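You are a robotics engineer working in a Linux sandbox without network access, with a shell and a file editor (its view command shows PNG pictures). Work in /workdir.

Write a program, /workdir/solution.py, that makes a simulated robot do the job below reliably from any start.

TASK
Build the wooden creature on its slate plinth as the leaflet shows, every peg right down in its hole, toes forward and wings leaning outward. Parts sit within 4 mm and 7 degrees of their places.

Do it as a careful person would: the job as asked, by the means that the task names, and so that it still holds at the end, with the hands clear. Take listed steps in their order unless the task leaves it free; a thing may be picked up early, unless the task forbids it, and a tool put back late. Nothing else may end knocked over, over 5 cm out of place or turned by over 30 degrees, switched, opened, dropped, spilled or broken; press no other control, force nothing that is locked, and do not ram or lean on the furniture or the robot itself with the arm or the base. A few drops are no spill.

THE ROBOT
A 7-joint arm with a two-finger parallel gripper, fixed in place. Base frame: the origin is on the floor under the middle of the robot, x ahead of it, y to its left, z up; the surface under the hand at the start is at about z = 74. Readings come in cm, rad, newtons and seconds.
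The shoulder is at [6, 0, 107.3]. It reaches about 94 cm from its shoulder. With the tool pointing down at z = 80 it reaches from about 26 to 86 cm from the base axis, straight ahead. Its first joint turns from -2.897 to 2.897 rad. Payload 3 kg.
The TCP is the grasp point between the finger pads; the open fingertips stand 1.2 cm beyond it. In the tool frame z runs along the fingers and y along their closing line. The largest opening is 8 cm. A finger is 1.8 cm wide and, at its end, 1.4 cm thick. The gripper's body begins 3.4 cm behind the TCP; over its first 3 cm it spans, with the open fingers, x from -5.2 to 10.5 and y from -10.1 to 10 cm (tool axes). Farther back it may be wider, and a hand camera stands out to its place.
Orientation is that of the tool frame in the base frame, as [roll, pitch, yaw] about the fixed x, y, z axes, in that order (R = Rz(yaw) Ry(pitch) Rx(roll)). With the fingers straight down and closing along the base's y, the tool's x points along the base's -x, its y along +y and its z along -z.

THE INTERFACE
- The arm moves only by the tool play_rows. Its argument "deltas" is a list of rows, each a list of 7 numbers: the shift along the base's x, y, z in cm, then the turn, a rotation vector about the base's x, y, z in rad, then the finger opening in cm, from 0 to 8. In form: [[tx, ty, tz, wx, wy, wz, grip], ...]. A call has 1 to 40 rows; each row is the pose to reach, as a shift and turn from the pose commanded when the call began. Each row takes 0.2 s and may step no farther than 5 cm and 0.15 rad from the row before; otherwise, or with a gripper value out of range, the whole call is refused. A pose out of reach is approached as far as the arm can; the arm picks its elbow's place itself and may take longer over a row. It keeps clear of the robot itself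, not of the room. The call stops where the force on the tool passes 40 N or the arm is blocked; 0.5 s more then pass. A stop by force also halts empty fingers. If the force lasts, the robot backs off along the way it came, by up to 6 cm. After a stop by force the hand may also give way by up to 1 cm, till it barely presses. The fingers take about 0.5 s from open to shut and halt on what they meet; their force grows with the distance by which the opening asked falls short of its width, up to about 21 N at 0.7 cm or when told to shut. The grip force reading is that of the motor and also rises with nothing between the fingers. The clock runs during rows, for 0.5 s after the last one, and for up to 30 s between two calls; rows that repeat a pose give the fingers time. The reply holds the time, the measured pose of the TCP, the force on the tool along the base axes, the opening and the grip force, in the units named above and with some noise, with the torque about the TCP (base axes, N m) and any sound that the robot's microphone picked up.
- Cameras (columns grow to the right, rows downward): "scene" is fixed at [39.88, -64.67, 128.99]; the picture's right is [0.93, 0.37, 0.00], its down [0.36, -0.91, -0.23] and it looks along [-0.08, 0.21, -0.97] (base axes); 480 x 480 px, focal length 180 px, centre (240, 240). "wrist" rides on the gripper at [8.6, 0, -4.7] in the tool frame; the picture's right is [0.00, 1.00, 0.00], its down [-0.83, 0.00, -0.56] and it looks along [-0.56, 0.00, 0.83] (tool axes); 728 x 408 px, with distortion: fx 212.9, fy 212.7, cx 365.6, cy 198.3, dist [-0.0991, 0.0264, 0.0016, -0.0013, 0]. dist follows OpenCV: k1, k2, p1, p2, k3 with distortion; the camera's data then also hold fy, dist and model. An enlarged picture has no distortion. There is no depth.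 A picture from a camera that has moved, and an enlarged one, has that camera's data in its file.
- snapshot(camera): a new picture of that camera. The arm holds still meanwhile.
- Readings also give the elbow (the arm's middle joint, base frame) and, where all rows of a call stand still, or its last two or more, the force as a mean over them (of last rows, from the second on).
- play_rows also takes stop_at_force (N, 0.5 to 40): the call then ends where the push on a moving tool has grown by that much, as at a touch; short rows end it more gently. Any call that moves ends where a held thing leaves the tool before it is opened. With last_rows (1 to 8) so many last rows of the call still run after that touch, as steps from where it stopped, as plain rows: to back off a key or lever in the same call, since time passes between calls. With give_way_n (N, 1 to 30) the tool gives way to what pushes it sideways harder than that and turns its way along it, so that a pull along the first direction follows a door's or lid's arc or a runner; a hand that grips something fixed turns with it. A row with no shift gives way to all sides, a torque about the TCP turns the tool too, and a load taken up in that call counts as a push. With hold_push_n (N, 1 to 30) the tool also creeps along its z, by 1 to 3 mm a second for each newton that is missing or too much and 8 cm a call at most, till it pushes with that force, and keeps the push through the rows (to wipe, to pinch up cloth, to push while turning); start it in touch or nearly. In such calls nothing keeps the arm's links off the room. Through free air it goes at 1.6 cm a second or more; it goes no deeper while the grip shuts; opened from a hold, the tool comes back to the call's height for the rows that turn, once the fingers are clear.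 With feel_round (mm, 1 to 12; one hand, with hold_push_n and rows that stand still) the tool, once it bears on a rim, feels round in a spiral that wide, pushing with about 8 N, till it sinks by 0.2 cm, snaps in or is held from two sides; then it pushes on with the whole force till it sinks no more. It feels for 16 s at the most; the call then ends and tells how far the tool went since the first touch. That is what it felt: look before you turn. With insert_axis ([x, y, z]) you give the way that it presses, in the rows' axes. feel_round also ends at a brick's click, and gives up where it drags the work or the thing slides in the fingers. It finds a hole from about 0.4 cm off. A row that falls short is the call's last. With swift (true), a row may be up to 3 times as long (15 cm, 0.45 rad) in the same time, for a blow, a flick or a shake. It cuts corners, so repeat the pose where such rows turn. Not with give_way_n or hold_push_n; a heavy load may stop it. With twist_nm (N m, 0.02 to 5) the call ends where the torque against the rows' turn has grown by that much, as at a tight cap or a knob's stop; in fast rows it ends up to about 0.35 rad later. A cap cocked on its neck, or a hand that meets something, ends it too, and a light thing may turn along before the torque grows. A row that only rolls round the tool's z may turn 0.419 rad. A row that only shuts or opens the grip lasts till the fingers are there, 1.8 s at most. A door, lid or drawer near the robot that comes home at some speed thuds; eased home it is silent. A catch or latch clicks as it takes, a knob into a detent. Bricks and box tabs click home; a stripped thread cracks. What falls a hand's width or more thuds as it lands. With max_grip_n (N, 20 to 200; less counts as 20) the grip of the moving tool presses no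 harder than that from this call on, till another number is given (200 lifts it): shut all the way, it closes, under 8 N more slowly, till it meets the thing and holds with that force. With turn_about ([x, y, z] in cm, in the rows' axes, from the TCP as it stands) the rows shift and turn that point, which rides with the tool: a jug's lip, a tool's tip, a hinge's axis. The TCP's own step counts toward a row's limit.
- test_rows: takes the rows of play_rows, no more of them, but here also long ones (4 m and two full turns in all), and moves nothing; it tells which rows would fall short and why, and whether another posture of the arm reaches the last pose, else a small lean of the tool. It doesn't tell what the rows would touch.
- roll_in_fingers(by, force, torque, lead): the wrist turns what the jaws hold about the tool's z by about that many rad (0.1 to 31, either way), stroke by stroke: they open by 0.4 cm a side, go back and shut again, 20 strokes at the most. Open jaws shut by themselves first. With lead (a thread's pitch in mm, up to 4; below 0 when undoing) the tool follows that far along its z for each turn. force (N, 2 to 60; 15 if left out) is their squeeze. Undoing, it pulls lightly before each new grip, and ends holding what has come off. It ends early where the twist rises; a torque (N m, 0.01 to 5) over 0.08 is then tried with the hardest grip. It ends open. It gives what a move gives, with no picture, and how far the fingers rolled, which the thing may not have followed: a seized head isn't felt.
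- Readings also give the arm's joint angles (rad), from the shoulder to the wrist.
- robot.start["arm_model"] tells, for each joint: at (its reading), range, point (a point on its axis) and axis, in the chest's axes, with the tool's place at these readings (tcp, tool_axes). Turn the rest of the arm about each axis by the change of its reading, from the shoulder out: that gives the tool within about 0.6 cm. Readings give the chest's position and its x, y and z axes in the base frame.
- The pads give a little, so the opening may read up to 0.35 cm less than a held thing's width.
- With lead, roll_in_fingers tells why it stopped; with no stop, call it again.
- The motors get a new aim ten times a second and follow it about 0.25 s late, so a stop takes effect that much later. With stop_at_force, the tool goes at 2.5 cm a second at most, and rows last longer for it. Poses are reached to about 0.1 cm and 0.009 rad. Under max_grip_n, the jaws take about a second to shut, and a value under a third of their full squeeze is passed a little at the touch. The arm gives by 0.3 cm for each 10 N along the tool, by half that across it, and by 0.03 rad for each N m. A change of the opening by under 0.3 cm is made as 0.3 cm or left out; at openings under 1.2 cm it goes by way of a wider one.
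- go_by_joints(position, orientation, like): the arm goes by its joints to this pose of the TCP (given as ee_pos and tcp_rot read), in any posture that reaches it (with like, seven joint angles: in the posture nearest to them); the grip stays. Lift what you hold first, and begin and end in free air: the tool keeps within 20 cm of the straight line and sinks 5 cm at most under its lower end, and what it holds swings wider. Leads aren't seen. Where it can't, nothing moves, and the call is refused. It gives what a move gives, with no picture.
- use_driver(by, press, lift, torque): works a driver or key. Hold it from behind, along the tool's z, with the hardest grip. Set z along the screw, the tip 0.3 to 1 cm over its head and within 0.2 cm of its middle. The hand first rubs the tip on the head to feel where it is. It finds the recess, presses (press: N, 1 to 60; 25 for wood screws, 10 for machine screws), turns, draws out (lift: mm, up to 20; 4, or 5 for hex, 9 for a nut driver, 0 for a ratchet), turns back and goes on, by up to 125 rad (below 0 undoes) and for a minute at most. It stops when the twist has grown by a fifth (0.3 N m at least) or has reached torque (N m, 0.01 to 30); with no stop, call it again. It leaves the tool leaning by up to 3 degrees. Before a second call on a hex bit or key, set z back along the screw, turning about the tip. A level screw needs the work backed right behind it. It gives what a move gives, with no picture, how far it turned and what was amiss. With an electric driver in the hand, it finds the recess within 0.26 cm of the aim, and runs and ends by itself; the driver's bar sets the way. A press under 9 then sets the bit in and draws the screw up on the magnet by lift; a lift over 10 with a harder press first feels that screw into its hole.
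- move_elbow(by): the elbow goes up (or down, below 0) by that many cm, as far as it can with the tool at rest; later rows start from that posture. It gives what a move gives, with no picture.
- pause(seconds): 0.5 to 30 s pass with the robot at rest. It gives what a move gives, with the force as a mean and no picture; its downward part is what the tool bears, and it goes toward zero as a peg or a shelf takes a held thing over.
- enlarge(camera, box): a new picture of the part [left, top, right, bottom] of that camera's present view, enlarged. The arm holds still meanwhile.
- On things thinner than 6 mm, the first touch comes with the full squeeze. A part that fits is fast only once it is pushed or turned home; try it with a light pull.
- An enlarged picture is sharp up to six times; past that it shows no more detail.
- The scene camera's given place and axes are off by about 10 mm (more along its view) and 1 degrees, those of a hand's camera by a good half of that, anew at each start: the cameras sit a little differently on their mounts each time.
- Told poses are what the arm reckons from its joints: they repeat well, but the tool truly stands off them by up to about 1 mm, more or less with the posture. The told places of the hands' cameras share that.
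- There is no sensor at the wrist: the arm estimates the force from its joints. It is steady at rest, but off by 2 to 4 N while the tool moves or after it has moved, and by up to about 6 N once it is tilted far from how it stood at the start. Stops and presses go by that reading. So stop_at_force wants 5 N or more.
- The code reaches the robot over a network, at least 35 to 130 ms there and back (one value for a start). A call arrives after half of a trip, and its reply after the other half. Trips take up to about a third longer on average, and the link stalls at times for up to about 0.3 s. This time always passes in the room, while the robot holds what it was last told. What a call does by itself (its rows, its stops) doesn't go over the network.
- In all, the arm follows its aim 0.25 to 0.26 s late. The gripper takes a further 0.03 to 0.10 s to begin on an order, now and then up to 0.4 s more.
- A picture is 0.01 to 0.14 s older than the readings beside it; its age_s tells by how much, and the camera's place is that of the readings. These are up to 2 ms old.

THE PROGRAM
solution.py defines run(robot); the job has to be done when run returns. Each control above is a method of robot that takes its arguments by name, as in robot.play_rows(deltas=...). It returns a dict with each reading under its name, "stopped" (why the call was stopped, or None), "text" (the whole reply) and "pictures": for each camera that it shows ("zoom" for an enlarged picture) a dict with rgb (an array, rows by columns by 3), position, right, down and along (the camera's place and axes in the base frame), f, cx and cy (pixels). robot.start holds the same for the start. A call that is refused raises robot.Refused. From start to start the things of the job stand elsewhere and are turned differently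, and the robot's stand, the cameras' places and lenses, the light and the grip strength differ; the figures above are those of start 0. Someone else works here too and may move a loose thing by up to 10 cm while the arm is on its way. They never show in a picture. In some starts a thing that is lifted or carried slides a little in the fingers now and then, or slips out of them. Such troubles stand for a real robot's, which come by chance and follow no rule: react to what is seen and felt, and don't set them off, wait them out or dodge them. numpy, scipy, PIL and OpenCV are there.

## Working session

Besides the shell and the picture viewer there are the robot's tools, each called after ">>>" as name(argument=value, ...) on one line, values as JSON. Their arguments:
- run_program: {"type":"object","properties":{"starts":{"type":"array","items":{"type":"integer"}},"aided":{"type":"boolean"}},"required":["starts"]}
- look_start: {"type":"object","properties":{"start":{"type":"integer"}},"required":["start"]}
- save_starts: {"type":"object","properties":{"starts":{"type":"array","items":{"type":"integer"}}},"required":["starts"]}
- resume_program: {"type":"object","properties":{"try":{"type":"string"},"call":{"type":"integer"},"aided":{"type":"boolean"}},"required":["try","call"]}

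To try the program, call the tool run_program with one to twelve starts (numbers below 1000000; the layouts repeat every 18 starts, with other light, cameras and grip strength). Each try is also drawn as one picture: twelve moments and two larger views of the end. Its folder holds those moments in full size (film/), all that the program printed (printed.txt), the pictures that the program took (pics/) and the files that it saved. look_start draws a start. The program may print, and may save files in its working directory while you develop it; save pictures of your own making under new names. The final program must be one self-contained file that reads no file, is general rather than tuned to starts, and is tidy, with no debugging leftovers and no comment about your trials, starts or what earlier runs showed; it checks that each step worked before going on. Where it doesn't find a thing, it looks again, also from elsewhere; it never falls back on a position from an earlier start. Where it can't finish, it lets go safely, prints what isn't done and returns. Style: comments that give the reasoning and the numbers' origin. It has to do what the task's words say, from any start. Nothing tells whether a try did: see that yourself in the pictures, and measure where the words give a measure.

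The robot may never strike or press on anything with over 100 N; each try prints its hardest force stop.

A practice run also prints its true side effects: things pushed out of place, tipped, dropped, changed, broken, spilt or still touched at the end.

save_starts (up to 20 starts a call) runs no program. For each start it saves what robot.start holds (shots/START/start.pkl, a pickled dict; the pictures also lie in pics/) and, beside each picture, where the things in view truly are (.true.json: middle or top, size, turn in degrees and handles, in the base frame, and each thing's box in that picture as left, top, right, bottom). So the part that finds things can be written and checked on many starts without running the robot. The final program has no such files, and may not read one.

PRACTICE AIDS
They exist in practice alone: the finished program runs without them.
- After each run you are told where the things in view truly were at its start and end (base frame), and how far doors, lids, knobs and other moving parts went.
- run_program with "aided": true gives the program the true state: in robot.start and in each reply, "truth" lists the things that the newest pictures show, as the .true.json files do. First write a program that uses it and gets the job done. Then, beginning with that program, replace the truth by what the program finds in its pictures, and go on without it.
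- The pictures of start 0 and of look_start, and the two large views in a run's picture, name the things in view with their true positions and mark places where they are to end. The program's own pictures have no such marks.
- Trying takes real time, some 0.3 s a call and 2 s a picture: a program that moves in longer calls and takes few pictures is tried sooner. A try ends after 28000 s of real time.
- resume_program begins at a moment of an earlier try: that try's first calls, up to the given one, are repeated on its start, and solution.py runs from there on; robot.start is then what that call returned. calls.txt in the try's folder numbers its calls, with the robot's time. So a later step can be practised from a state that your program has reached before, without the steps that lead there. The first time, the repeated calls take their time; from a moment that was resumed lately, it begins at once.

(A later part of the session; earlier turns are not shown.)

```bash
cd /workdir; cat dev/src/80_handling.py dev/src/90_run.py
```

```text
# ---------------------------------------------------------------------------- taking and setting parts

def offset(T, goal):
    """How far a pose is from a goal, in the goal's axes: shift and turn."""
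    D = inverse(goal) @ T
    return D[:3, 3], turn_vector(D[:3, :3])


def show(T, goal): return np.round(offset(T, goal)[0], 2).tolist(), np.round(offset(T, goal)[1], 3).tolist()  # DEV


class Hand:
    """One move of a part: taking it, measuring how it lies in the fingers, and setting it in or down."""

    def __init__(self, shop, thing, move):
        self.shop, self.arm, self.camera, self.thing, self.move = shop, shop.arm, shop.camera, thing, move
        self.shape, self.heights = thing.shape, shop.heights(without=thing)
        self.width, self.touched = move.width, False
        self.spare = 0.0 if move.firm else spare(self.shape, move.into)

    def holds(self):
        return self.arm.load and self.arm.opening > max(self.width - 0.5, self.width / 2)

    def widest(self, tool, width):
        """The widest useful opening for which there is room beside the part."""
        way = [tool @ pose((0, 0, -back)) for back in (0, 1, 2, 4)]
        narrowest = width + 2 * GAP
        room = min(self.heights.gripper_room(way, narrowest).min(), 0.25)
        return next((opening for opening in np.minimum(width + np.array([1.6, 1.2, 0.9]), 8)
                     if self.heights.gripper_room(way, opening + 0.2).min() >= max(room, 0.05)), narrowest)

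    def backed_off(self, tool, opening):
        """The pose along the fingers from which the hand is free to go straight up."""
        way = [tool @ pose((0, 0, -back)) for back in np.arange(1, 12.0)]
        clear = np.cumprod(self.heights.gripper_room(way, opening) > 0) > 0
        room = np.minimum(self.shop.heights().gripper_room(way, opening), 0.5) * clear
        return way[2 + room[2:].argmax()]

    def take(self, views):
        thing, arm, on_part = self.thing, self.arm, self.move.on_part
        tool = thing.T @ on_part
        opening = self.widest(tool, self.width)
        if not self.shop.heights().gripper_room([arm.T], opening)[0]:
            arm.go_up(self.shop.heights())
        arm.set_grip(opening)
        arm.travel(self.backed_off(tool, opening), self.shop.heights(), [tool])
        view, others = self.camera.shoot(thing.middle, self.shape.radius + 1), self.shop.things(without=thing)
        # Someone may have moved the part while the arm was on its way.
        seen, agree = fit(self.shape, thing.T, [view], others, (0.2, 0.1), (0.1, 0.1, 0.05, 0.02, 0.02, 0.03))
        log("  before grasp", round(agree, 2), show(seen, thing.T))  # DEV
        if in_sight(view, self.shape, thing.T, others) and (agree < 0.4 or apart(seen, thing.T)[0] > 0.4):
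            raise Trouble(f"the {self.shape.name} is no longer where it was")
        thing.T = self.shop.refit(thing, [*views, view], others, (0.1,))[1].T
        tool, self.touched = thing.T @ on_part, True
        if not (arm.move(tool @ pose((0, 0, -2)), 0.5, stop_at_force=7) and arm.move(tool, 0.3, stop_at_force=7)):
            # The fingertips may touch the table a little early.
            if apart(arm.T, tool)[0] > 0.2:
                raise Trouble(f"the fingers met something on their way to the {self.shape.name}")
        else:
            arm.settle(tool)
        log("  at grasp", show(arm.T, tool), arm.force)  # DEV
        held, before = inverse(arm.T) @ thing.T, arm.T
        arm.set_grip(0)
        log("  shut", arm.opening, round(self.width, 2), arm.force)  # DEV
        globals().get("GRASPS", []).append((len(globals().get("REC", self).__dict__.get("log", [])), self.shape.name, self.move.dev, held, arm.T, arm.opening, self.width))  # DEV
        if arm.stopped or thing.into and apart(arm.T, before)[0] > 0.3:     # as a rule, the tool gives by under 0.2 cm
            raise Trouble(f"the hand was jolted as it closed on the {self.shape.name}")
        if not (-0.45 if self.move.firm else -0.3 * self.width) < arm.opening - self.width < 0.3:
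            raise Trouble(f"the fingers did not close on the {self.shape.name} as they should")
        # The pads centre the part and square it up; along them it stays where it was.
        squared = inverse(on_part)
        squared[[0, 2], 3] += (held @ on_part)[[0, 2], 3]
        arm.load, self.width = Thing(self.shape, squared), arm.opening
        up, taken = thing.T[:3, 2] if thing.into else EZ, arm.T
        if not arm.move(shifted(taken, (self.shape.peg_length + 0.8) * up), 0.3, stop_at_force=12) and self.holds():
            arm.move(taken, 0.3, stop_at_force=25)      # pulling on would drag the board along
            self.let_go()
            raise Trouble(f"the {self.shape.name} did not come up freely")
        thing.into = None
        self.look()

    def look(self, centre=None, field=0.0):
        """Finds how the part lies in the fingers, and gives the picture.

        Held by broad faces, it can only shift along the pads and turn about the closing line.
        """
        arm, prior = self.arm, self.arm.T @ self.arm.load.T
        if not self.holds():
            raise Trouble(f"the {self.shape.name} slipped out of the fingers")
        view = self.camera.shoot(carry(prior, self.shape.middle) if centre is None else centre, max(self.shape.radius + 1, field))
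        others, self.thing.T = self.shop.things(without=self.thing), prior
        if not in_sight(view, self.shape, prior, others):
            log("  in hand: hidden")  # DEV
            return view
        askew = np.array([0, 1, 0, 1, 0, 1]) * (not self.move.firm or self.shape in WINGS and self.width > 1)
        T, agree = fit(self.shape, prior, [view], others, (0.25, 0.15, 0.1),
                       (0.1, 0.04, 0.1, 0.015, 0.025, 0.015) + 0.06 * askew, frame=arm.T)
        log("  in hand", round(agree, 2), show(T @ inverse(prior) @ arm.T, arm.T), arm.opening)  # DEV
        if agree < 0.9:
            # It may have slid. If so, that will have been mostly down or up, for weight and pushes act that way.
            closing = arm.T[:3, 1]
            aside = unit(np.cross(closing, -EZ))
            down = np.cross(aside, closing)
            frame = pose(arm.T[:3, 3], np.c_[aside, closing, down])
            starts = [shifted(turned_about(prior, turn(angle * closing), arm.T[:3, 3]), x * aside + z * down) for x, z, angle in (
                (0, 0.4, 0), (0, 0.9, 0), (0, -0.5, 0), (0.5, 0.2, 0), (-0.5, 0.2, 0), (0, 0.2, 0.2), (0, 0.2, -0.2))]
            if agree < 0.5:
                starts += [turned_about(prior, turn(angle * axis), arm.T[:3, 3]) for angle in (0.5, -0.5, 0.25, -0.25) for axis in arm.T[:3, :3].T]
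            slid = [fit(self.shape, start, [view], others, (0.5, 0.25, 0.15, 0.1),
                        (0.25, 0.05, 0.8, 0.02, 0.1, 0.02) + 0.15 * askew, prior, frame) for start in starts]
            best = max(slid, key=lambda s: s[1])
            log("  slid?", round(best[1], 2), show(best[0] @ inverse(prior) @ frame, frame), "TAKEN" * (best[1] > agree + (0.08 if best[1] > 0.86 else 0.25)))  # DEV
            if best[1] > agree + (0.08 if best[1] > 0.86 else 0.25):        # of many fits, one is a little better by chance
                T, agree = best
        if agree < 0.3:
            raise Trouble(f"the {self.shape.name} is not in the fingers as it should be")
        arm.load.T, self.thing.T = inverse(arm.T) @ T, T
        return view

    def tool_for(self, T):
        return T @ inverse(self.arm.load.T)

    def aim(self, goal, bearer):
        """Sees the part and the hole in one picture, so that the camera's errors fall out; gives the goal anew."""
        view = self.look(carry(goal, (0, 0, 2)), 5)
        others = self.shop.things(without=bearer)
        if not in_sight(view, bearer.shape, bearer.T, others):
            log("  bearer: hidden")  # DEV
            return goal
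        T, agree = fit(bearer.shape, bearer.T, [view], others, (0.25, 0.15, 0.1), (0.1, 0.1, 0.07, 0.005, 0.005, 0.01), frame=self.move.goal)
        log("  bearer", round(agree, 2), show(T @ inverse(bearer.T) @ self.move.goal, self.move.goal))  # DEV
        if agree < 0.55:        # it may have been nudged; in its place, more of its edges agree
            found, more = max((fit(bearer.shape, shifted(bearer.T, 0.6 * level(azimuth)), [view], others, (0.5, 0.25, 0.15, 0.1),
                                   (0.5, 0.5, 0.02, 0.005, 0.005, 0.03), frame=self.move.goal)
                               for azimuth in np.arange(6) * np.pi / 3), key=lambda f: f[1])
            log("  nudged?", round(more, 2), show(found @ inverse(bearer.T) @ self.move.goal, self.move.goal))  # DEV
            if more > max(0.6, agree + 0.25):
                change = found @ inverse(bearer.T)
                self.shop.displace(bearer, change)
                self.move.goal, self.heights = change @ self.move.goal, self.shop.heights(without=self.thing)
                return self.move.goal
        if agree < 0.3:
            raise Trouble(f"the {bearer.shape.name} is not where it was")
        return T @ inverse(bearer.T) @ self.move.goal

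    def set_in(self):
        arm, depth, goal = self.arm, self.shape.peg_length - self.spare, self.move.goal
        up = goal[:3, 2]

        def height():
            return offset(arm.T @ arm.load.T, goal)[0][2]

        arm.travel(self.tool_for(shifted(goal, (depth + 0.8) * up)), self.heights, [self.tool_for(goal)])
        for spiral in (3, 5, 5, 9):
            goal = self.aim(goal, self.move.into)
            over = self.tool_for(shifted(goal, (depth + 0.3) * up))
            if arm.move(over, 0.3, stop_at_force=10):
                arm.settle(over, carry(arm.load.T, (0, 0, -self.shape.peg_length)))
                log("  over hole", show(arm.T @ arm.load.T, goal), arm.force)  # DEV
                # It takes some 6 N for a peg's chamfer to lead the arm aside.
                arm.move(shifted(arm.T, -(height() + 0.05) * up), 0.1, stop_at_force=10)
            log("  down", show(arm.T @ arm.load.T, goal), arm.force, (arm.stopped or "")[:30])  # DEV
            if not self.holds():
                raise Trouble(f"the {self.shape.name} slipped out of the fingers")
            if 0.15 < height() < depth + 0.2:       # any higher, and it is not the peg's tip that has touched
                arm.play([arm.T] * 2, hold_push_n=8, feel_round=spiral, insert_axis=(-up).tolist())
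                log("  felt", show(arm.T @ arm.load.T, goal), arm.force, (arm.stopped or "")[:300])  # DEV
            self.look()
            log("  seen", show(self.thing.T, goal))  # DEV
            shift = offset(self.thing.T, goal)[0]
            if shift[2] < 0.4 * depth and np.linalg.norm(shift[:2]) < 0.5:
                self.thing.T, self.thing.into = shifted(self.thing.T, -self.spare * up), self.move.into
                return self.let_go()
            arm.move(shifted(arm.T, max(0.6, depth + 0.8 - height()) * up), 0.3)
            arm.move(self.tool_for(shifted(goal, (depth + 0.8) * up)), 0.3, stop_at_force=10)
        raise Trouble(f"the {self.shape.name} does not go into its hole")

    def set_down(self):
        arm, goal = self.arm, self.move.goal
        arm.travel(self.tool_for(shifted(goal, 1.5 * EZ)), self.heights, [self.tool_for(goal)])
        self.look()
        goal = shifted(goal, -self.spare * EZ)
        arm.move(self.tool_for(shifted(goal, 0.03 * EZ)), 0.15, stop_at_force=5)
        log("  laid", show(arm.T @ arm.load.T, goal), arm.force, (arm.stopped or "")[:30])  # DEV
        self.thing.T = goal
        self.let_go()

    def put_away(self, spot):
        """Lowers the part onto a free spot just as it is held."""
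        arm = self.arm
        R = turn((radial(spot) - radial(arm.T[:3, 3])) * EZ) @ turn_onto(arm.T[:3, 2], -EZ) @ arm.T[:3, :3]
        drop = max(1.4, -carry(pose(R=R) @ arm.load.T, self.shape.corners)[:, 2].min())
        arm.travel(pose(spot + (drop + 3) * EZ, R), self.heights)
        arm.move(pose(spot + drop * EZ, R), 0.2, stop_at_force=5)
        self.thing.T = arm.T @ arm.load.T
        self.let_go()

    def let_go(self):
        arm = self.arm
        opening = self.widest(arm.T, arm.opening + 0.15)
        arm.load = None
        arm.set_grip(opening)
        log("  opened", arm.opening, arm.force)  # DEV
        arm.move(self.backed_off(arm.T, opening), 0.4, stop_at_force=10)


# ---------------------------------------------------------------------------- the job

def log(*a): print(f"[{len(REC.log) if 'REC' in globals() else 0}]", *a, file=LOG, flush=True)  # DEV
LOG = open("log.txt", "w") if "OFFLINE" not in globals() else sys.stdout  # DEV


class Builder:
    def __init__(self, shop):
        self.shop, self.arm, self.router = shop, shop.arm, Router(shop)
        self.hand, self.checked, self.shoves = None, collections.Counter(), collections.Counter()

    def open_seats(self):
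        """What is left to do, step by step."""
        filled = [thing.seat for thing in self.shop.parts]
        return [left for left in ([seat for seat in step if seat not in filled] for step in STEPS) if left]

    def goal(self, seat):
        """The seat's part, its pose there, and what bears it."""
        shape, bearer, place = seat
        bearer = next(thing for thing in self.shop.things() if thing.shape is bearer and (thing.seat or bearer is PLINTH))
        return shape, bearer.T @ pose(place), bearer

    def inspect(self, thing):
        """Looks at a loose part closely; gives the views."""
        shop = self.shop
        shapes = [shape for shape in WINGS if shape in shop.lacking(shop.creature()[1:])] if thing.shape in WINGS else [thing.shape]
        # The ruff's outline repeats every 30 degrees, but its square hole does not.
        spins = (0, -1, 1) if thing.shape is RUFF and not thing.into else (0,)
        seen, views = shop.examine(shapes, thing.middle, thing.shape.radius + 1.5, shop.things(without=thing),
                                   [Thing(thing.shape, thing.T @ pose(R=turn(k * np.pi / 6 * EZ)), thing.into) for k in spins])
        if not seen:
            shop.parts.remove(thing)
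            raise Trouble(f"the {thing.shape.name} is not where it was")
        log("  moved by", show(seen.T, thing.T), seen.middle.round(2))  # DEV
        if seen.shape is not thing.shape:       # from afar the wings may be taken for one another
            shop.parts = [other for other in shop.parts if other.shape is not seen.shape]
        thing.shape, thing.T, thing.into = seen.shape, seen.T, seen.into
        return views

    def check_seat(self, thing, seat):
        """Measures how a part sits, with the hand away; it counts as built in if it is right down."""
        shop, goal = self.shop, self.goal(seat)[1]
        if thing.shape is HORN:
            goal = pose(goal[:3, 3], turn_onto(thing.T[:3, 2], goal[:3, 2]) @ thing.T[:3, :3])
        views = shop.close_views(carry(goal, thing.shape.middle), max(thing.shape.radius + 1, 4))
        thing.T, agree = max((fit(thing.shape, start, views, shop.things(without=thing), (0.4, 0.25, 0.15, 0.1),
                                  (0.3, 0.3, 0.6, 0.1, 0.1, 0.1), frame=start) for start in (goal, thing.T)), key=lambda f: f[1])
        log("SEAT", thing.shape.name, len(views), round(agree, 2), show(thing.T, goal))  # DEV
        shift, lean = offset(thing.T, goal)
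        straight = np.linalg.norm(lean[:2]) < 0.1 and (abs(lean[2]) < 0.2 or thing.shape in (HORN, RUFF))
        thing.seat = seat if agree > 0.4 and shift[2] < 0.2 and straight else None

    def move(self, thing, views, move):
        log("MOVE", thing.shape.name, move.dev)  # DEV
        if not np.isfinite(move.cost):
            raise Trouble(f"there is no way to take the {thing.shape.name} to its seat")
        self.hand = Hand(self.shop, thing, move)
        self.hand.take(views)
        self.hand.set_in() if move.into else self.hand.set_down()
        self.hand = None

    def shove(self, thing, stroke):
        arm, start, end = self.arm, stroke.start, stroke.end
        log("SHOVE", thing.shape.name, start[:3, 3].round(1), end[:3, 3].round(1), stroke.opening, round(stroke.ease, 1), thing.T[:3].round(3).tolist())  # DEV
        arm.set_grip(stroke.opening)
        arm.travel(shifted(start, 3 * EZ), self.shop.heights(), [start, end])
        if arm.move(start, 0.3, stop_at_force=6):
            arm.move(end, 0.4, stop_at_force=10)
        log("  shoved", show(arm.T, end), arm.force, arm.stopped)  # DEV
        gone = (arm.T[:3, 3] - start[:3, 3]) * (1, 1, 0)
        thing.T = between(thing.T, stroke.T, np.linalg.norm(gone) / apart(start, end)[0])
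        arm.play(stepped(chain([arm.T, shifted(arm.T, -0.1 * gone), shifted(arm.T, 4 * EZ - 0.1 * gone)]), 0.5, 0.1))

    def uncover(self, thing, move, neighbours=True):
        """Where even the best grasp is risky, sets a neighbour aside or shoves the part; tells whether it did."""
        other = self.router.in_the_way_of(thing) if neighbours and move.risk > 4 else None
        if other:
            log("in the way of", thing.shape.name, move.dev, "is", other.shape.name)  # DEV
            self.set_aside(other, for_another=True)
            return True
        # A shove takes the place of a very poor grasp, but one that doesn't help is not repeated for ever.
        stroke = self.router.stroke(thing) if move.risk > 5 + self.shoves[thing] and not thing.into else None
        if stroke and stroke.ease < move.risk:
            self.shoves[thing] += 1
            self.shove(thing, stroke)
            return True
        return False

    def install(self, thing, seat):
        """Takes the part to its seat, in as many moves as it needs."""
        for _ in range(10):
            views = self.inspect(thing)
            shape, goal, bearer = self.goal(seat)
            if thing.shape is not shape:
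                return
            if apart(thing.T, goal)[0] < 0.25:
                self.check_seat(thing, seat)
                if thing.seat:
                    return
            move = self.router.plan(thing, goal, bearer, self.shop.heights(without=thing))
            if not self.uncover(thing, move):
                self.move(thing, views, move)
                if thing.into is bearer:
                    return self.check_seat(thing, seat)

    def foresee(self, thing):
        """A loose part's goal, what is to bear it, and the creature as it will stand by its turn."""
        bearers, standing = {PLINTH: self.shop.plinth}, [self.shop.plinth]
        for step in STEPS:
            placed = [Thing(shape, bearers[bearer].T @ pose(place), bearers[bearer]) for shape, bearer, place in step]
            for part in placed:
                if part.shape is thing.shape:
                    return part.T, part.into, standing
                bearers[part.shape] = part
            standing += placed

    def set_aside(self, thing, for_another=False):
        """Moves a part to where it can be taken when its turn comes. If it only makes room for another, it leaves the holders free."""
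        for _ in range(6):
            views = self.inspect(thing)
            (goal, bearer, standing), now = self.foresee(thing), self.shop.heights(without=thing)
            move = self.router.plan(thing, goal, bearer, now.plus(standing), now, not for_another)
            if not self.uncover(thing, move, not for_another):
                return self.move(thing, views, move)

    def make_way(self, thing):
        """Sets a part aside now if it would be much harder, or hardly possible, to take it past the creature."""
        now, later = (self.shop.furniture.plus(built) for built in (self.shop.creature(), self.foresee(thing)[2]))
        if self.router.ease(thing, later) > 3.5:
            self.inspect(thing)
            log("make way?", thing.shape.name, [round(self.router.ease(thing, h), 1) for h in (now, later)])  # DEV
            if self.router.ease(thing, later) > np.clip(self.router.ease(thing, now) + 0.7, 3.5, 5):
                self.set_aside(thing)

    def free_hand(self):
        """Puts down what the fingers still hold and withdraws them."""
        arm, hand, thing = self.arm, self.hand, self.hand.thing
        self.router.failed.append((hand.shape, hand.move.on_part, hand.touched))
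        if hand.holds():
            arm.move(shifted(arm.T, 2.6 * EZ), 0.3, stop_at_force=20)
            hand.put_away(self.router.free_spot(thing, hand.heights))
        else:
            if arm.load:        # it has fallen, so it is to be looked for below, or in its hole if that was near
                self.shop.parts.remove(thing)
                thing.T = arm.T @ arm.load.T
                if hand.move.into and apart(thing.T, hand.move.goal)[0] < 4:
                    thing.T, thing.into = hand.move.goal, hand.move.into
            arm.load = None
            if arm.grip == 0:
                arm.set_grip(arm.opening + 1)
            arm.move(arm.T @ pose((0, 0, -3)), 0.4, stop_at_force=15)
        self.hand = None

    def review(self):
        """Looks the creature over from the top down. A part that bears nothing and no longer sits right is to be redone."""
        shop = self.shop
        built = sorted((thing for thing in shop.parts if thing.seat), key=lambda thing: -KIT.index(thing.shape))
        views = shop.close_views(shop.creature_middle(), 11) if built else []
        for thing in built:
            bears = any(other.seat and thing.shape in (other.seat[1], *UNDER.get(other.shape, ())) for other in built)
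            if not bears and any(in_sight(view, thing.shape, thing.T, shop.things(without=thing)) for view in views):
                T, agree = fit(thing.shape, thing.T, views, shop.things(without=thing), (0.25, 0.15), (0.2, 0.2, 0.2, 0.03, 0.03, 0.03))
                log("review", thing.shape.name, round(agree, 2), show(T, thing.T))  # DEV
                if agree < 0.5 or apart(T, thing.T)[0] > 0.2:
                    self.check_seat(thing, thing.seat)

    def next_job(self):
        """The next part to handle and its seat; no seat if it is only to be checked for lying in the way."""
        shop, seats = self.shop, self.open_seats()[0]
        if any(shape in shop.lacking(shop.parts) for shape, _, _ in seats):
            shop.search()
        loose = [thing for thing in shop.parts if not thing.seat]
        for thing in loose:
            if self.checked[thing] < 3 and all(thing.shape is not seat[0] for seat in seats):
                return thing, None
        due = [thing for thing in loose if any(thing.shape is seat[0] for seat in seats)]
        if not due:
            raise Trouble(f"the {seats[0][0].name} is not to be found")
        k, thing = self.router.first_of([self.goal(seat) for seat in seats], due)
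        return thing, seats[k]

    def build(self):
        """Works until all is built and reviewed. After a setback, it frees the hand and looks around anew."""
        shop, setbacks, upset, thing = self.shop, 0, False, None
        while setbacks < 25:
            try:
                if not shop.calibrated:
                    shop.find_plinth()
                elif upset:
                    if self.hand:
                        self.free_hand()
                    shop.follow()
                    shop.search(thing)
                    if not thing or thing.shape not in shop.lacking(shop.parts):       # unfound, it might hide a built part
                        self.review()
                upset, thing = False, None
                snapshot(self)  # DEV
                if not self.open_seats():
                    self.review()
                    if not self.open_seats():
                        return
                thing, seat = self.next_job()
                if seat:
                    self.install(thing, seat)
                    setbacks += not thing.seat
                else:
                    self.checked[thing] += 1
                    self.make_way(thing)
                    self.checked[thing] = 3
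            except (Trouble, self.arm.robot.Refused, ValueError, cv2.error) as trouble:      # the last two: a picture or fit was useless
                log("TROUBLE", trouble)  # DEV
                isinstance(trouble, Trouble) or traceback.print_exc(file=LOG)  # DEV
                print("Setback:", trouble)
                setbacks, upset = setbacks + 1, True
                if setbacks > globals().get('LIMIT', 13): return  # DEV

    def withdraw(self):
        """Lets go of what is still held, low over whatever is below, and takes the hand up and away."""
        arm = self.arm
        if self.hand and self.hand.holds():
            try:
                self.free_hand()
            except (Trouble, arm.robot.Refused):
                arm.move(pose((*arm.T[:2, 3], TABLE), arm.T[:3, :3]), 0.5, stop_at_force=6)
                self.hand.let_go()
        arm.load = None
        if self.shop.calibrated:
            arm.go_up(self.shop.heights())


def snapshot(b): "REC" in globals() and REC.snapshot(b)  # DEV
def run(robot):
    builder = Builder(Workshop(robot))
    builder.build()
    try:
        builder.withdraw()
    except (Trouble, robot.Refused) as trouble:
        print("The hand could not be withdrawn:", trouble)
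    left = [seat[0].name for step in builder.open_seats() for seat in step]
    print(f"Not built in: {', '.join(left)}." if left else "The creature is built.")
```

```bash
cd /workdir; cat dev/src/20_models.py; cat dev/src/70_routes.py
```

```text
# ---------------------------------------------------------------------------- the kit, as measured in close-ups

TABLE, MAT, PLINTH_HEIGHT = 74.0, 74.6, 2.6
PLAY = 0.08                     # a hole is so much wider than its peg
LEAN = 0.286                    # a wing leans outward by 16 degrees from its peg


def part(shape, rests, pinches, peg_length=0.0, pale=None):
    """Adds how a part may lie (ways down, the steady ones first) and where it may be pinched.

    A pinch is a point, the closing line through it and a cost: 0 for broad parallel faces.
    """
    shape.done(pale=pale)
    shape.peg_length, shape.pinches = peg_length, pinches
    shape.steady = {"body": 5, "head": 4}.get(shape.name, 2)
    settled = [shape.resting(down) for down in rests]
    shape.rests = [s if s @ down > 0.7 else down for s, down in zip(settled, rests)]
    return shape


def raised(degrees):
    """The x axis, raised toward z."""
    return turn(-np.radians(degrees) * EY) @ EX


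def wing(name, side):
    shape = Shape(name, "purple").plate(
        [(-1.26, 0), (1.28, 0), (1.4, 1.89), (0.91, 4.36), (-0.09, 6.5), (-2.3, 7.7), (-5.32, 7.88), (-4.29, 6.4),
         (-4.67, 5.04), (-3.28, 4.7), (-3.18, 3.23), (-1.89, 2.8), (-1.29, 1.28)], 0.6, lean=side * LEAN)
    normal = unit(EY - side * LEAN * EZ)
    return part(shape.peg(1.8, 0.6, 0, -1.8), (EY, -EY),
                [((x, side * LEAN * z, z), line, cost) for x, z, line, cost in (
                    (-0.2, 4.2, normal, 0), (-1.0, 5.6, normal, 0), (0, 0.9, EX, 0.4), (-1.1, 3.9, raised(7), 0.4))], 1.8)


def crest(name, colour, outline, peg):
    height = outline[4][1]
    return part(Shape(name, colour).plate(outline, 0.68).peg(peg, 0.68, 0, -1.8), (EY, -EY),
                [((-0.1, 0, 0.42 * height), EY, 0), ((-0.05, 0, 0.25 * height), raised(6), 1)], 1.8)


def ruff_ring(z):
    """Twelve lobes, each traced by four corners."""
    return circle(1, z, n=48) * np.c_[np.tile([[2.61], [2.52], [2.3], [2.52]], (12, 2)), np.ones(48)]


def body():
    shape = Shape("body", "teal").loft([section(*s, bevel=(0.5, 0.69)) for s in (
        (-6.89, 2.35, 1.74, 3.24), (-6.53, 2.56, 0.92, 4.15), (-5.68, 2.78, 0.21, 5), (-4.08, 2.8, 0, 5),
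        (5.76, 2.8, 0, 5), (6.38, 2.6, 0.43, 4.42), (6.89, 2.5, 1.37, 3.73))])
    for length, width, x, y in ((1.4, 1.2, 4.35, 0), (1.8, 0.6, 1.45, 1.6), (1.8, 0.6, 1.45, -1.6),
                                (1.4, 0.7, -0.56, 0), (0.9, 0.7, -2.71, 0), (1.2, 1.0, -4.65, 0)):
        shape.hole(rectangle(length + PLAY, width + PLAY, 5, x, y))
    # It is too long to be rolled over in the fingers, so from its side or back it goes by way of standing on its chest.
    return part(shape, (-EZ, EZ, EY, -EY, EX), [((0.1, 0, 3.3), EY, 0), ((-3.5, 0, 3.3), EY, 0.5)],
                1.1, lambda x, z: (x > 6) & (z < 4) | (z < 1.2) & (x > -4))


def head():
    shape = Shape("head", "teal").loft([section(x - HEAD_HOLE, *s) for x, *s in (
        (-3.39, 1.19, 0.7, 2.63), (-2.79, 1.9, 0, 3.4), (-0.12, 1.9, 0, 3.4), (2.91, 1.19, 0.21, 2.01),
        (3.39, 0.89, 0.6, 1.51))], rounding=0.08)
    for y in (-1.05, 1.05):
        shape.hole(circle(0.44, 3.4, HORN_X, y))
    return part(shape, (-EZ, EZ, EY, -EY, -EX),
                [((-1.1 - HEAD_HOLE, 0, 1.9), EY, 0), ((-1.1 - HEAD_HOLE, 0, 1.7), EZ, 0.3),
                 ((-HEAD_HOLE, 0, 1.1), EX, 1)], 1.2, lambda x, z: (x + HEAD_HOLE > -0.3) & (z < 0.9))


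HEAD_HOLE = -1.45               # the hole under the head, from the head's middle
HORN_X = -1.81 - HEAD_HOLE
BODY_X = -0.1                   # the body's middle over the plinth's

FRONT_LEG = part(
    Shape("front leg", "teal").plate([(-1, 0), (1.6, 0), (1.4, 0.7), (0.6, 1), (0.5, 2), (0.92, 3.4), (1, 4.6),
                                      (-1.38, 4.6), (-1.4, 3.8), (-1, 2.4), (-1.1, 1)], 1.4)
    .peg(1, 1, 0, -1.2).peg(1, 1, 4.6, 5.7, -0.2), (EY, -EY, -EZ, EZ, EX, -EX),
    [((-0.2, 0, 4.1), raised(-2), 0.1), ((-0.2, 0, 3.9), EY, 0), ((-0.2, 0, 5.1), EX, 0.5), ((-0.2, 0, 5.1), EY, 0.5)],
    1.2, lambda x, z: (x > 0.3) & (z < 0.65))
HIND_LEG = part(
    Shape("hind leg", "teal").plate([(-1.2, 0), (2.15, 0), (1.9, 0.73), (0.4, 0.93), (0.3, 1.7), (1.4, 2.73),
                                     (1.8, 3.8), (1.6, 4.6), (-2, 4.6), (-2.3, 3.65), (-2.1, 2.6), (-1.33, 1.62),
                                     (-1.4, 0.8)], 1.4)
    .peg(1.6, 1, 0, -1.2).peg(1.6, 1, 4.6, 5.7, -0.2), (EY, -EY, -EZ, EZ, EX, -EX),
    [((-0.25, 0, 3.65), raised(13), 0.4), ((-0.27, 0, 3.7), raised(-18), 0.4), ((-0.2, 0, 3.8), EY, 0),
     ((-0.2, 0, 5.1), EX, 0.3), ((-0.2, 0, 5.1), EY, 0.2)], 1.2, lambda x, z: (x > 0.7) & (z < 0.65))
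NECK = part(
    Shape("neck", "teal").loft([rectangle(2.6, 2.43, 0), rectangle(2.64, 2.5, 1.55, 0.85),
                                rectangle(2.25, 2.15, 3.2, 1.58)], rounding=0.15)
    .peg(1.4, 1.2, 0, -1.8).peg(1, 1, 3.2, 5.2, 1.6), (EY, -EY, -EZ, EZ, EX, -EX),
    [((1.6, 0, 4.1), EX, 0), ((1.6, 0, 4.1), EY, 0.2), ((0.8, 0, 1.3), EY, 0.4), ((0.85, 0, 1.5), raised(-29), 0.6)],
    1.8, lambda x, z: x - 0.43 * z > 0.6)
# The neck's cream front takes up a third of it, too much to be passed over when its colours are drawn.
NECK.patches = NECK.pieces[1:] + [(np.vstack([rectangle(1.95, 2.43, 0, -0.32), rectangle(1.9, 2.5, 1.55, 0.45),
                                              rectangle(1.6, 2.15, 3.2, 1.25)]), "teal"),
                                  (np.vstack([rectangle(0.65, 2.43, 0, 0.98), rectangle(0.75, 2.5, 1.55, 1.8),
                                              rectangle(0.65, 2.15, 3.2, 2.38)]), "pale")]
TAIL = part(
    Shape("tail", "teal").plate([(-1.3, 0), (0.83, 0), (0.23, 1.21), (-1.66, 1.56), (-2.83, 2.19), (-3.32, 3.3),
                                 (-4.6, 3.0), (-4.06, 1.51), (-2.74, 0.36)], 1.2)
    .plate([(-4.6, 3.2), (-3.35, 3.25), (-2.1, 4.96), (-3.06, 5.15), (-2.65, 6.99), (-3.79, 6.35), (-4.51, 8.05),
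            (-4.99, 6.33), (-6.13, 7.05), (-5.57, 5.19), (-6.63, 5.32), (-5.64, 3.58)], 1.2, "orange")
    .peg(1.2, 1, 0, -1.8), (EY, -EY),
    [((-0.5, 0, 0.8), EY, 0), ((-1.8, 0, 1.0), EY, 0.2), ((-3.5, 0, 2.3), EY, 0.3), ((-4.1, 0, 3.2), EX, 1),
     ((-4.2, 0, 4.6), EY, 7)], 1.8)     # the last resort: jaws that shut on the plume's spikes may jolt the whole board
RED_CREST = crest("red crest", "red", [(-0.98, 0), (0.98, 0), (0.8, 1.33), (0.04, 2.48), (-0.86, 3.18), (-1.17, 1.38)], 1.4)
ORANGE_CREST = crest("orange crest", "orange",
                     [(-0.73, 0), (0.73, 0), (0.66, 0.92), (0.06, 1.73), (-0.61, 2.2), (-0.81, 1.06)], 0.9)
LEFT_WING, RIGHT_WING = wing("left wing", 1), wing("right wing", -1)
HORN = part(
    Shape("horn", "cream").loft([circle(r, z) for r, z in ((0.73, 0), (0.73, 1.2), (0.43, 2.55), (0.15, 3.5))])
    .loft([circle(r, z) for r, z in ((0.11, -1.3), (0.4, -0.9), (0.4, 0))]), (-EY,), [((0, 0, 0.6), EX, 0)], 1.3)
RUFF = part(Shape("ruff", "yellow").loft([ruff_ring(0), ruff_ring(0.8)]).hole(rectangle(1.06, 1.06, 0.8)), (-EZ,),
            [((0, 0, 0.4), EY, 0), ((0, 0, 0.4), EX, 0)], 2.0)
BODY, HEAD, WINGS = body(), head(), (LEFT_WING, RIGHT_WING)

PLINTH = Shape("plinth", "any").box((-8.5, 8.5), (-4.8, 4.8), (-PLINTH_HEIGHT, 0))
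for hole_length, hole_x, hole_y in ((1, 4, 1.5), (1, 4, -1.5), (1.6, -3.4, 1.5), (1.6, -3.4, -1.5)):
    PLINTH.hole(rectangle(hole_length + PLAY, 1 + PLAY, 0, hole_x, hole_y))
PLINTH.done()

# The leaflet's steps. A seat is a part, what bears it, and its place on that.
STEPS = [
    [(FRONT_LEG, PLINTH, (4, 1.5, 0)), (FRONT_LEG, PLINTH, (4, -1.5, 0))],
    [(HIND_LEG, PLINTH, (-3.4, 1.5, 0)), (HIND_LEG, PLINTH, (-3.4, -1.5, 0))],
    [(BODY, PLINTH, (BODY_X, 0, 4.6))],
    [(RED_CREST, BODY, (-0.56, 0, 5))],
    [(ORANGE_CREST, BODY, (-2.71, 0, 5))],
    [(TAIL, BODY, (-4.65, 0, 5))],
    [(NECK, BODY, (4.35, 0, 5))],
    [(LEFT_WING, BODY, (1.45, 1.6, 5)), (RIGHT_WING, BODY, (1.45, -1.6, 5))],
    [(RUFF, NECK, (1.6, 0, 3.2))],
    [(HEAD, NECK, (1.6, 0, 4.0))],
    [(HORN, HEAD, (HORN_X, 1.05, 3.4)), (HORN, HEAD, (HORN_X, -1.05, 3.4))],
]
KIT = [seat[0] for step in STEPS for seat in step]
PAINTS = ("teal", "purple", "red", "orange", "yellow", "cream")
UNDER = {BODY: (FRONT_LEG, HIND_LEG), HEAD: (RUFF,)}        # what else a part rests on


def holder(length, width, height, round_hole=False):
    """A block on the board whose top, like a seat, is at its origin."""
    shape = Shape("holder", "holder").box((-length / 2, length / 2), (-width / 2, width / 2), (-height, 0))
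    shape.hole(circle(0.44, 0) if round_hole else rectangle(length - 1.5, width - 1.1, 0))
    return shape.done()


def board_fittings(board):
    """The holders of the parts board. Its frame is on the mat, under the middle of the plinth's place."""
    return [Thing(holder(*size), board @ pose((x, y, size[2])), None, takes) for takes, size, places in (
        ((FRONT_LEG,), (2.57, 2.18, 1.2), ((14.5, -6.5), (22, -6.5))),
        ((HIND_LEG,), (3.17, 2.18, 1.2), ((-15, -6.5), (-23.5, -6.5))),
        ((LEFT_WING, RIGHT_WING), (3.38, 1.77, 1.8), ((-27, -16.5), (29.5, -16.5))),
        ((HORN,), (1.97, 1.97, 1.3, True), ((32.5, 2.5), (30.5, -6.5))),
        ((NECK,), (2.98, 2.38, 1.8), ((16, -16.5),)),
        ((TAIL,), (2.77, 2.18, 1.8), ((-13, -16.5),)),
        ((RED_CREST,), (2.97, 1.88, 1.8), ((-32, -6.5),)),
        ((ORANGE_CREST,), (2.47, 1.88, 1.8), ((-32.5, 2.5),)),
        ((RUFF,), (2.6, 2.6, 0.9), ((25.5, 2.5),))) for x, y in places]


BOARD_X, BOARD_Y = (-38, 38), (-22.5, 7.5)
BOARD = (Shape("board", "grey").box(BOARD_X, BOARD_Y, (TABLE - MAT, 0))
         .box((-37.9, -36.7), (-13.5, -1.5), (0, 1.8), "holder").box((36.7, 37.9), (-13.5, -1.5), (0, 1.8), "holder")
         .done(1.0))
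# The leaflet leans against the wall behind the board. Beyond the board's ends stand other things.
SURROUNDINGS = (Shape("surroundings", "any")
                .loft([rectangle(44, 40, -0.6, 4.7, -45), rectangle(44, 21, 26.5, 4.7, -54.5)])
                .box((-90, 90), (-70, -46), (-0.6, 90)).box((-90, -44.5), (-14, 12), (-0.6, 4.5))
                .box((-90, -37), (-46, -27.5), (-0.6, 3)).box((48, 90), (-46, -20), (-0.6, 12)).done(10.0))

# The gripper in the tool frame; a finger's y starts at its pad's face.
PAD_X, PAD_Z, EYE = 0.9, (-0.5, 1.2), (8.6, 0, -4.7)
FINGER = (Shape("finger", "any").box((-PAD_X, PAD_X), (0, 1.4), PAD_Z)
          .loft([rectangle(2.1, 0.9, -2.1, 0, 1.95), rectangle(1.8, 0.6, -0.5, 0, 1.1)])
          .box((-1.05, 1.05), (1.2, 2.4), (-3.4, -2.1)).done(1.0))
HAND = (Shape("hand", "any").box((-2, 2), (-10.1, 10.1), (-10.8, -3.4)).box((-5.2, -2), (-1.5, 1.5), (-8.1, -4.3))
        .box((7.1, 10.5), (-1.3, 1.3), (-8.1, -4.8)).box((2, 7.7), (-1.3, 1.3), (-10, -6))
        .box((-7.3, 7.3), (-7.3, 7.3), (-16, -11)).done(5.0))
PALM = Shape("palm", "any").box((-2, 2), (-10.1, 10.1), (-10.8, -3.4)).done(5.0)


def finger_poses(opening):
    return pose((0, opening / 2, 0)), pose((0, -opening / 2, 0), turn(np.pi * EZ))




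# ---------------------------------------------------------------------------- how a part gets to its seat

# A shove with one finger: the tool's start, end and opening, then the part's pose and the cost of taking it there.
Stroke = collections.namedtuple("Stroke", "cost start end opening T ease")


class Router:
    """Plans the moves of parts for the workshop as it stands."""

    def __init__(self, shop):
        self.shop, self.kinematics = shop, shop.arm.kinematics
        self.failed = []        # shapes, the grasps on them that have not worked, and whether the fingers got there

    def start(self, thing, heights, grasps=None):
        """The part where it is. A grasp costs more for each one like it that has failed."""
        here = Station(thing.shape, thing.T, heights, self.kinematics, grasps=grasps)
        for shape, on_part, touched in self.failed:
            if shape is thing.shape:
                off = inverse(thing.T @ on_part) @ here.tools
                same_pinch = (np.linalg.norm(off[:, :3, 3], axis=1) < 1.2) & (np.abs(off[:, 1, 1]) > 0.96)
                same_attitude = (off[:, 1, 1] > 0.96) & (off[:, 2, 2] > 0.96)
                here.costs += 0.7 * touched * same_pinch + 0.7 * same_attitude
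        return here

    def rough_start(self, thing, heights):
        grasps = rough_grasps(thing, heights)
        return grasps and self.start(thing, heights, grasps)

    def ease(self, thing, heights):
        """The cost of the best grasp of any kind on a part where it is."""
        def least(here):
            return (here.costs + here.grasps.costs).min() if here else np.inf

        firm = least(self.start(thing, heights))
        return firm if firm < 2 else min(firm, least(self.rough_start(thing, heights)))

    def holders(self, thing, heights):
        """The part in each free holder of its kind, either way round."""
        shape, taken = thing.shape, [other.into for other in self.shop.parts if other is not thing]
        turns = {HORN: 1, RUFF: 1, FRONT_LEG: 4}.get(shape, 2)
        others = Heights(self.shop.board, [other for other in self.shop.parts if other is not thing])
        places = [(holder, holder.T @ pose(R=turn(2 * np.pi * k / turns * EZ))) for holder in self.shop.holders
                  if shape in holder.takes and holder not in taken for k in range(turns)]
        return [Station(shape, T, heights, self.kinematics, holder) for holder, T in places
                if others.room([T], shape.skin(0.4))[0] >= 0.5]

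    def free_spot(self, thing, heights):
        """A place on the bare table, in easy reach, with as much room around it as may be."""
        x, y = np.meshgrid(np.arange(-36, 37.0, 2), np.arange(-18, 30.0, 2))
        spots = carry(self.shop.board, np.c_[x.ravel(), y.ravel(), 0 * x.ravel()])
        floor, room = self.shop.floor(spots), np.zeros(len(spots))
        for radius in np.arange(1, 15.0):
            rim = spots[:, None] + circle(radius, 0, n=24)
            rise = heights.top(rim, 3) - floor[:, None]
            # Under the part the top has to be level; farther out, things may be as high as the hand's underside.
            free = np.abs(rise) < 0.2 if radius < thing.shape.radius + 1.5 else rise < 0.35 * radius - 1
            room += free.all(1) & (room == radius - 1)
        away = np.abs(np.linalg.norm(spots[:, :2] - Kinematics.SHOULDER[:2], axis=1) - 50)
        best = np.argmax(room - 0.02 * away ** 2 - 0.02 * np.linalg.norm(spots - thing.middle, axis=1)
                         - 99 * ((room < thing.shape.radius + 1) | (floor > MAT)))
        return np.r_[spots[best, :2], floor[best]]

    def laid(self, shape, down, spot, height, heights):
        """The part with its centre of mass so high over a spot, turned each of the eight ways that there is room for."""
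        turns = [turn((radial(spot) + yaw) * EZ) @ turn_onto(down, -EZ) for yaw in np.arange(8) * np.pi / 4]
        poses = [pose(spot + height * EZ - R @ shape.centre_of_mass, R) for R in turns]
        room = heights.room([shifted(T, 0.45 * EZ) for T in poses], shape.skin(0.4))
        return [Station(shape, T, heights, self.kinematics) for T, kept in zip(poses, room) if kept >= 0.5]

    def table(self, thing, heights):
        """The part on a free spot in each of its steady poses, and a wing also on top of the empty holders.

        Up there the fingers get far enough down its thin edges to lean over, as they must to stand it up.
        """
        shape, spot, stations = thing.shape, self.free_spot(thing, heights), []
        downs = shape.rests[:shape.steady]
        if shape in (*WINGS, RED_CREST, ORANGE_CREST, TAIL):        # these can't be turned over
            downs = [min(downs, key=lambda down: thing.T[2, :3] @ down)]
        if shape in WINGS:
            face = unit(EY - (LEAN if shape is LEFT_WING else -LEAN) * EZ) * np.sign(downs[0][1])
            for holder in self.shop.holders:
                if holder.takes[0] in (FRONT_LEG, HIND_LEG, NECK, TAIL):
                    stations += self.laid(shape, face, holder.T[:3, 3], 0.3, heights)
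        for down in downs:
            stations += self.laid(shape, down, spot, ((shape.corners - shape.centre_of_mass) @ down).max(), heights)
        return stations

    def rough_move(self, shape, here, onward, heights, best):
        """The cheapest move by a rough grasp to one of the stops with these onward costs, if it beats the best so far."""
        for stop in sorted(onward, key=onward.get) if here else ():
            rest = onward[stop] + bool(stop.into) * (here.grasps.costs + 0.3)       # its flaws tell again when a peg is set in
            before = here.costs + here.grasps.costs
            before[2.5 + before + rest >= best.cost] = np.inf
            if np.isfinite(before).any():
                there = Station(shape, shifted(stop.T, spare(shape, stop.into) * EZ), heights, self.kinematics,
                                stop.into, here.grasps, before, None if stop.into else 400)
                best = cheapest([best, Move(here, there, rest)])
        return best

    def plan(self, thing, goal, bearer, heights, now=None, holders=True):
        """The first move of the part's cheapest way to the goal.

        With now, the heights as they are, the part is taken early, to wait at a stop until things stand as in heights.
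        """
        shape, stops = thing.shape, []
        here, there = self.start(thing, now or heights), Station(shape, goal, heights, self.kinematics, bearer)
        best, none = Move(here, there, np.inf if now else 0), Move(here, there, np.inf)
        # A move costs 3 at the very least, so stops are worth working out only if the way so far is dear.
        for worth_trying, more in ((6.5, self.holders), (9, self.table)):
            if best.cost <= worth_trying:
                return best
            stops += more(thing, heights)
            onward = costs_onward(stops, there)
            first = {stop: cost for stop, cost in onward.items() if holders or not stop.into}
            best = cheapest([best] + [Move(here, stop, cost) for stop, cost in first.items()])
        lying = [stop for stop in stops if not stop.into]
        if lying and not any(np.isfinite(onward[stop]) for stop in lying):      # only rough grasps lead on from the table
            grasps, upright = rough_grasps(Thing(shape, lying[0].T), heights), {stop: onward[stop] for stop in stops if stop.into}
            for stop in lying if grasps else ():
                first[stop] = self.rough_move(shape, self.start(Thing(shape, stop.T), heights, grasps), upright, heights, none).cost
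        return self.rough_move(shape, self.rough_start(thing, now or heights), first, heights, best)

    def in_the_way_of(self, thing):
        """A loose part whose removal makes the part easier to take, or at least comes nearer to that."""
        shop = self.shop
        near = sorted((other for other in shop.parts if other is not thing and not other.seat
                       and np.linalg.norm(other.middle - thing.middle) < 20), key=lambda o: np.linalg.norm(o.middle - thing.middle))
        def without(some):
            return self.ease(thing, shop.furniture.plus([t for t in (shop.plinth, *shop.parts) if t not in (thing, *some)]))

        now, gone = without([]), near
        best = without(gone)
        if not best < now - 1:
            return None
        for other in near[::-1]:        # put back those that do no harm
            if without([t for t in gone if t is not other]) < min(best + 0.5, now - 1):
                gone = [t for t in gone if t is not other]
        return min(gone, key=lambda other: self.ease(other, shop.heights(without=other)), default=None)

    def finger_stands(self, thing):
        """Ways to stand a finger beside a part, the other one next to it or well away: poses, openings and its tips."""
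        shop, skin, stands = self.shop, carry(thing.T, thing.shape.skin(0.4)), []
        grid = np.mgrid[-30:31, -30:31].reshape(2, -1).T * 0.3 + thing.middle[:2]
        grid = grid[np.abs(np.linalg.norm(grid[:, None] - skin[:, :2], axis=2).min(1) - 1.6) < 0.7]
        heights = shop.heights()
        for yaw, pitch, floor, (opening, aside) in itertools.product(
                np.arange(8) * np.pi / 4, (0, 0.3, -0.3, 0.55, -0.55), np.unique(shop.floor(skin)), ((0, 0), (8, 4.7), (8, -4.7))):
            R = turn((heading(shop.board) + yaw) * EZ) @ turn(pitch * EY) @ DOWN
            if R[:, 2] @ level(radial(thing.middle)) > -0.05:
                tips, tools = np.insert(grid, 2, floor + 0.15, 1), np.tile(pose(R=R), (len(grid), 1, 1))
                tools[:, :3, 3] = tips - R @ (0, aside, PAD_Z[1]) + PAD_X * abs(R[2, 0]) * EZ
                stands += [(tools[k], opening, tips[k]) for k in np.flatnonzero(heights.gripper_room(tools, opening) > 0.1)]
        return stands

    def strokes(self, thing, around):
        """All the short, middling and long shoves that a finger can give a part, with a first guess at their costs."""
        stands, skin = self.finger_stands(thing), carry(thing.T, thing.shape.skin(0.4))
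        if not stands:
            return
        tools, openings, tips = map(np.array, zip(*stands))
        places, place = np.unique(tips, axis=0, return_inverse=True)
        for way in map(level, np.arange(12) * np.pi / 6):
            ahead, aside, above = np.moveaxis((skin - places[:, None]) @ np.c_[way, np.cross(EZ, way), EZ], -1, 0)
            # The finger has to meet the part soon, with its middle, and well below the part's top.
            ahead[(ahead < 0) | (np.abs(aside) > 0.6) | (above < 0.25) | (above > 2)] = np.inf
            gaps, points = (ahead.min(1) - 0.8)[place.ravel()], skin[ahead.argmin(1)][place.ravel()]
            cells = np.c_[np.floor(points[:, :2] / 2), tips[:, 2]]
            for cell in np.unique(cells[gaps < 1.5], axis=0):
                some = np.flatnonzero((cells == cell).all(1) & (gaps < 1.5))
                some = some[np.argsort(gaps[some])]
                course = list(pushed(thing, points[some].mean(0), way, tips[some[0], 2], around))
                for far, T in course:
                    ends = tools[some].copy()
                    ends[:, :3, 3] += np.outer(far + gaps[some], way)
                    free = around.gripper_room(ends, openings[some]) > 0
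                    some, ends = some[free], ends[free]
                    if not len(some):
                        break
                    if far in (1.5, 3, course[-1][0]):
                        few = np.unique(ends[:, :3, 0].round(2), axis=0, return_index=True)[1]      # one of each attitude
                        costs = np.maximum(*(self.kinematics.reach(poses, around)[1] for poses in (tools[some[few]], ends[few]))) / 2
                        k, moved = few[costs.argmin()], carry(T, thing.shape.skin(0.4))
                        crowded = np.mean(around.top(moved, -1) > moved[:, 2].min() + 0.3)
                        # From about 80 cm on, the finger no longer gets behind the part to fetch it back.
                        away = np.linalg.norm(moved.mean(0)[:2] - Kinematics.SHOULDER[:2])
                        yield Stroke(costs.min() + 3 * crowded + 0.1 * max(away - 70, 0) + 0.4 * max(away - 80, 0),
                                     tools[some[k]], ends[k], openings[some[k]], T, np.inf)

    def stroke(self, thing):
        """The shove that leaves a part easiest to take, or None."""
        around = self.shop.heights(without=thing)
        strokes = sorted((stroke for stroke in self.strokes(thing, around) if np.isfinite(stroke.cost)), key=lambda s: s.cost)
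        strokes = [stroke._replace(ease=min(self.ease(Thing(thing.shape, stroke.T), around), 10)) for stroke in strokes[:40]]
        self.dev_options = strokes  # DEV
        return min(strokes, key=lambda stroke: stroke.cost + stroke.ease, default=None)

    def first_of(self, seats, loose):
        """Of the open seats of a step, as (shape, goal, bearer), the number of the one to fill first, and its part."""
        parts = [thing for thing in loose if any(thing.shape is shape for shape, _, _ in seats)]
        if len(parts) == len(seats) == 1:
            return 0, parts[0]
        heights, starts = self.shop.heights(), {}
        for thing in parts:
            around = self.shop.heights(without=thing)
            stops = self.holders(thing, around) if abs(thing.T[2, 2]) < 0.9 and thing.shape is not HORN else []
            starts[thing] = self.start(thing, around), stops, min(self.ease(thing, around), 10)

        def costs(seat, before):
            shape, goal, bearer = seat
            there = Station(shape, goal, heights.plus([Thing(*other[:2]) for other in before]), self.kinematics, bearer)
            by_table = 10 + 3 * min(there.costs.min(), 20)      # a rough guess, to tell the seats apart
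            return {thing: min([Move(here, there).cost, by_table + ease]
                               + [Move(here, stop, rest).cost for stop, rest in costs_onward(stops, there).items()])
                    for thing, (here, stops, ease) in starts.items() if thing.shape is shape}

        options = []
        for k, seat in enumerate(seats):
            second = costs(seats[1 - k], [seat]) if len(seats) == 2 else {}
            options += [(cost + min([c for other, c in second.items() if other is not thing], default=0), k, thing)
                        for thing, cost in costs(seat, []).items()]
        return min(options, key=lambda option: option[0])[1:]
```

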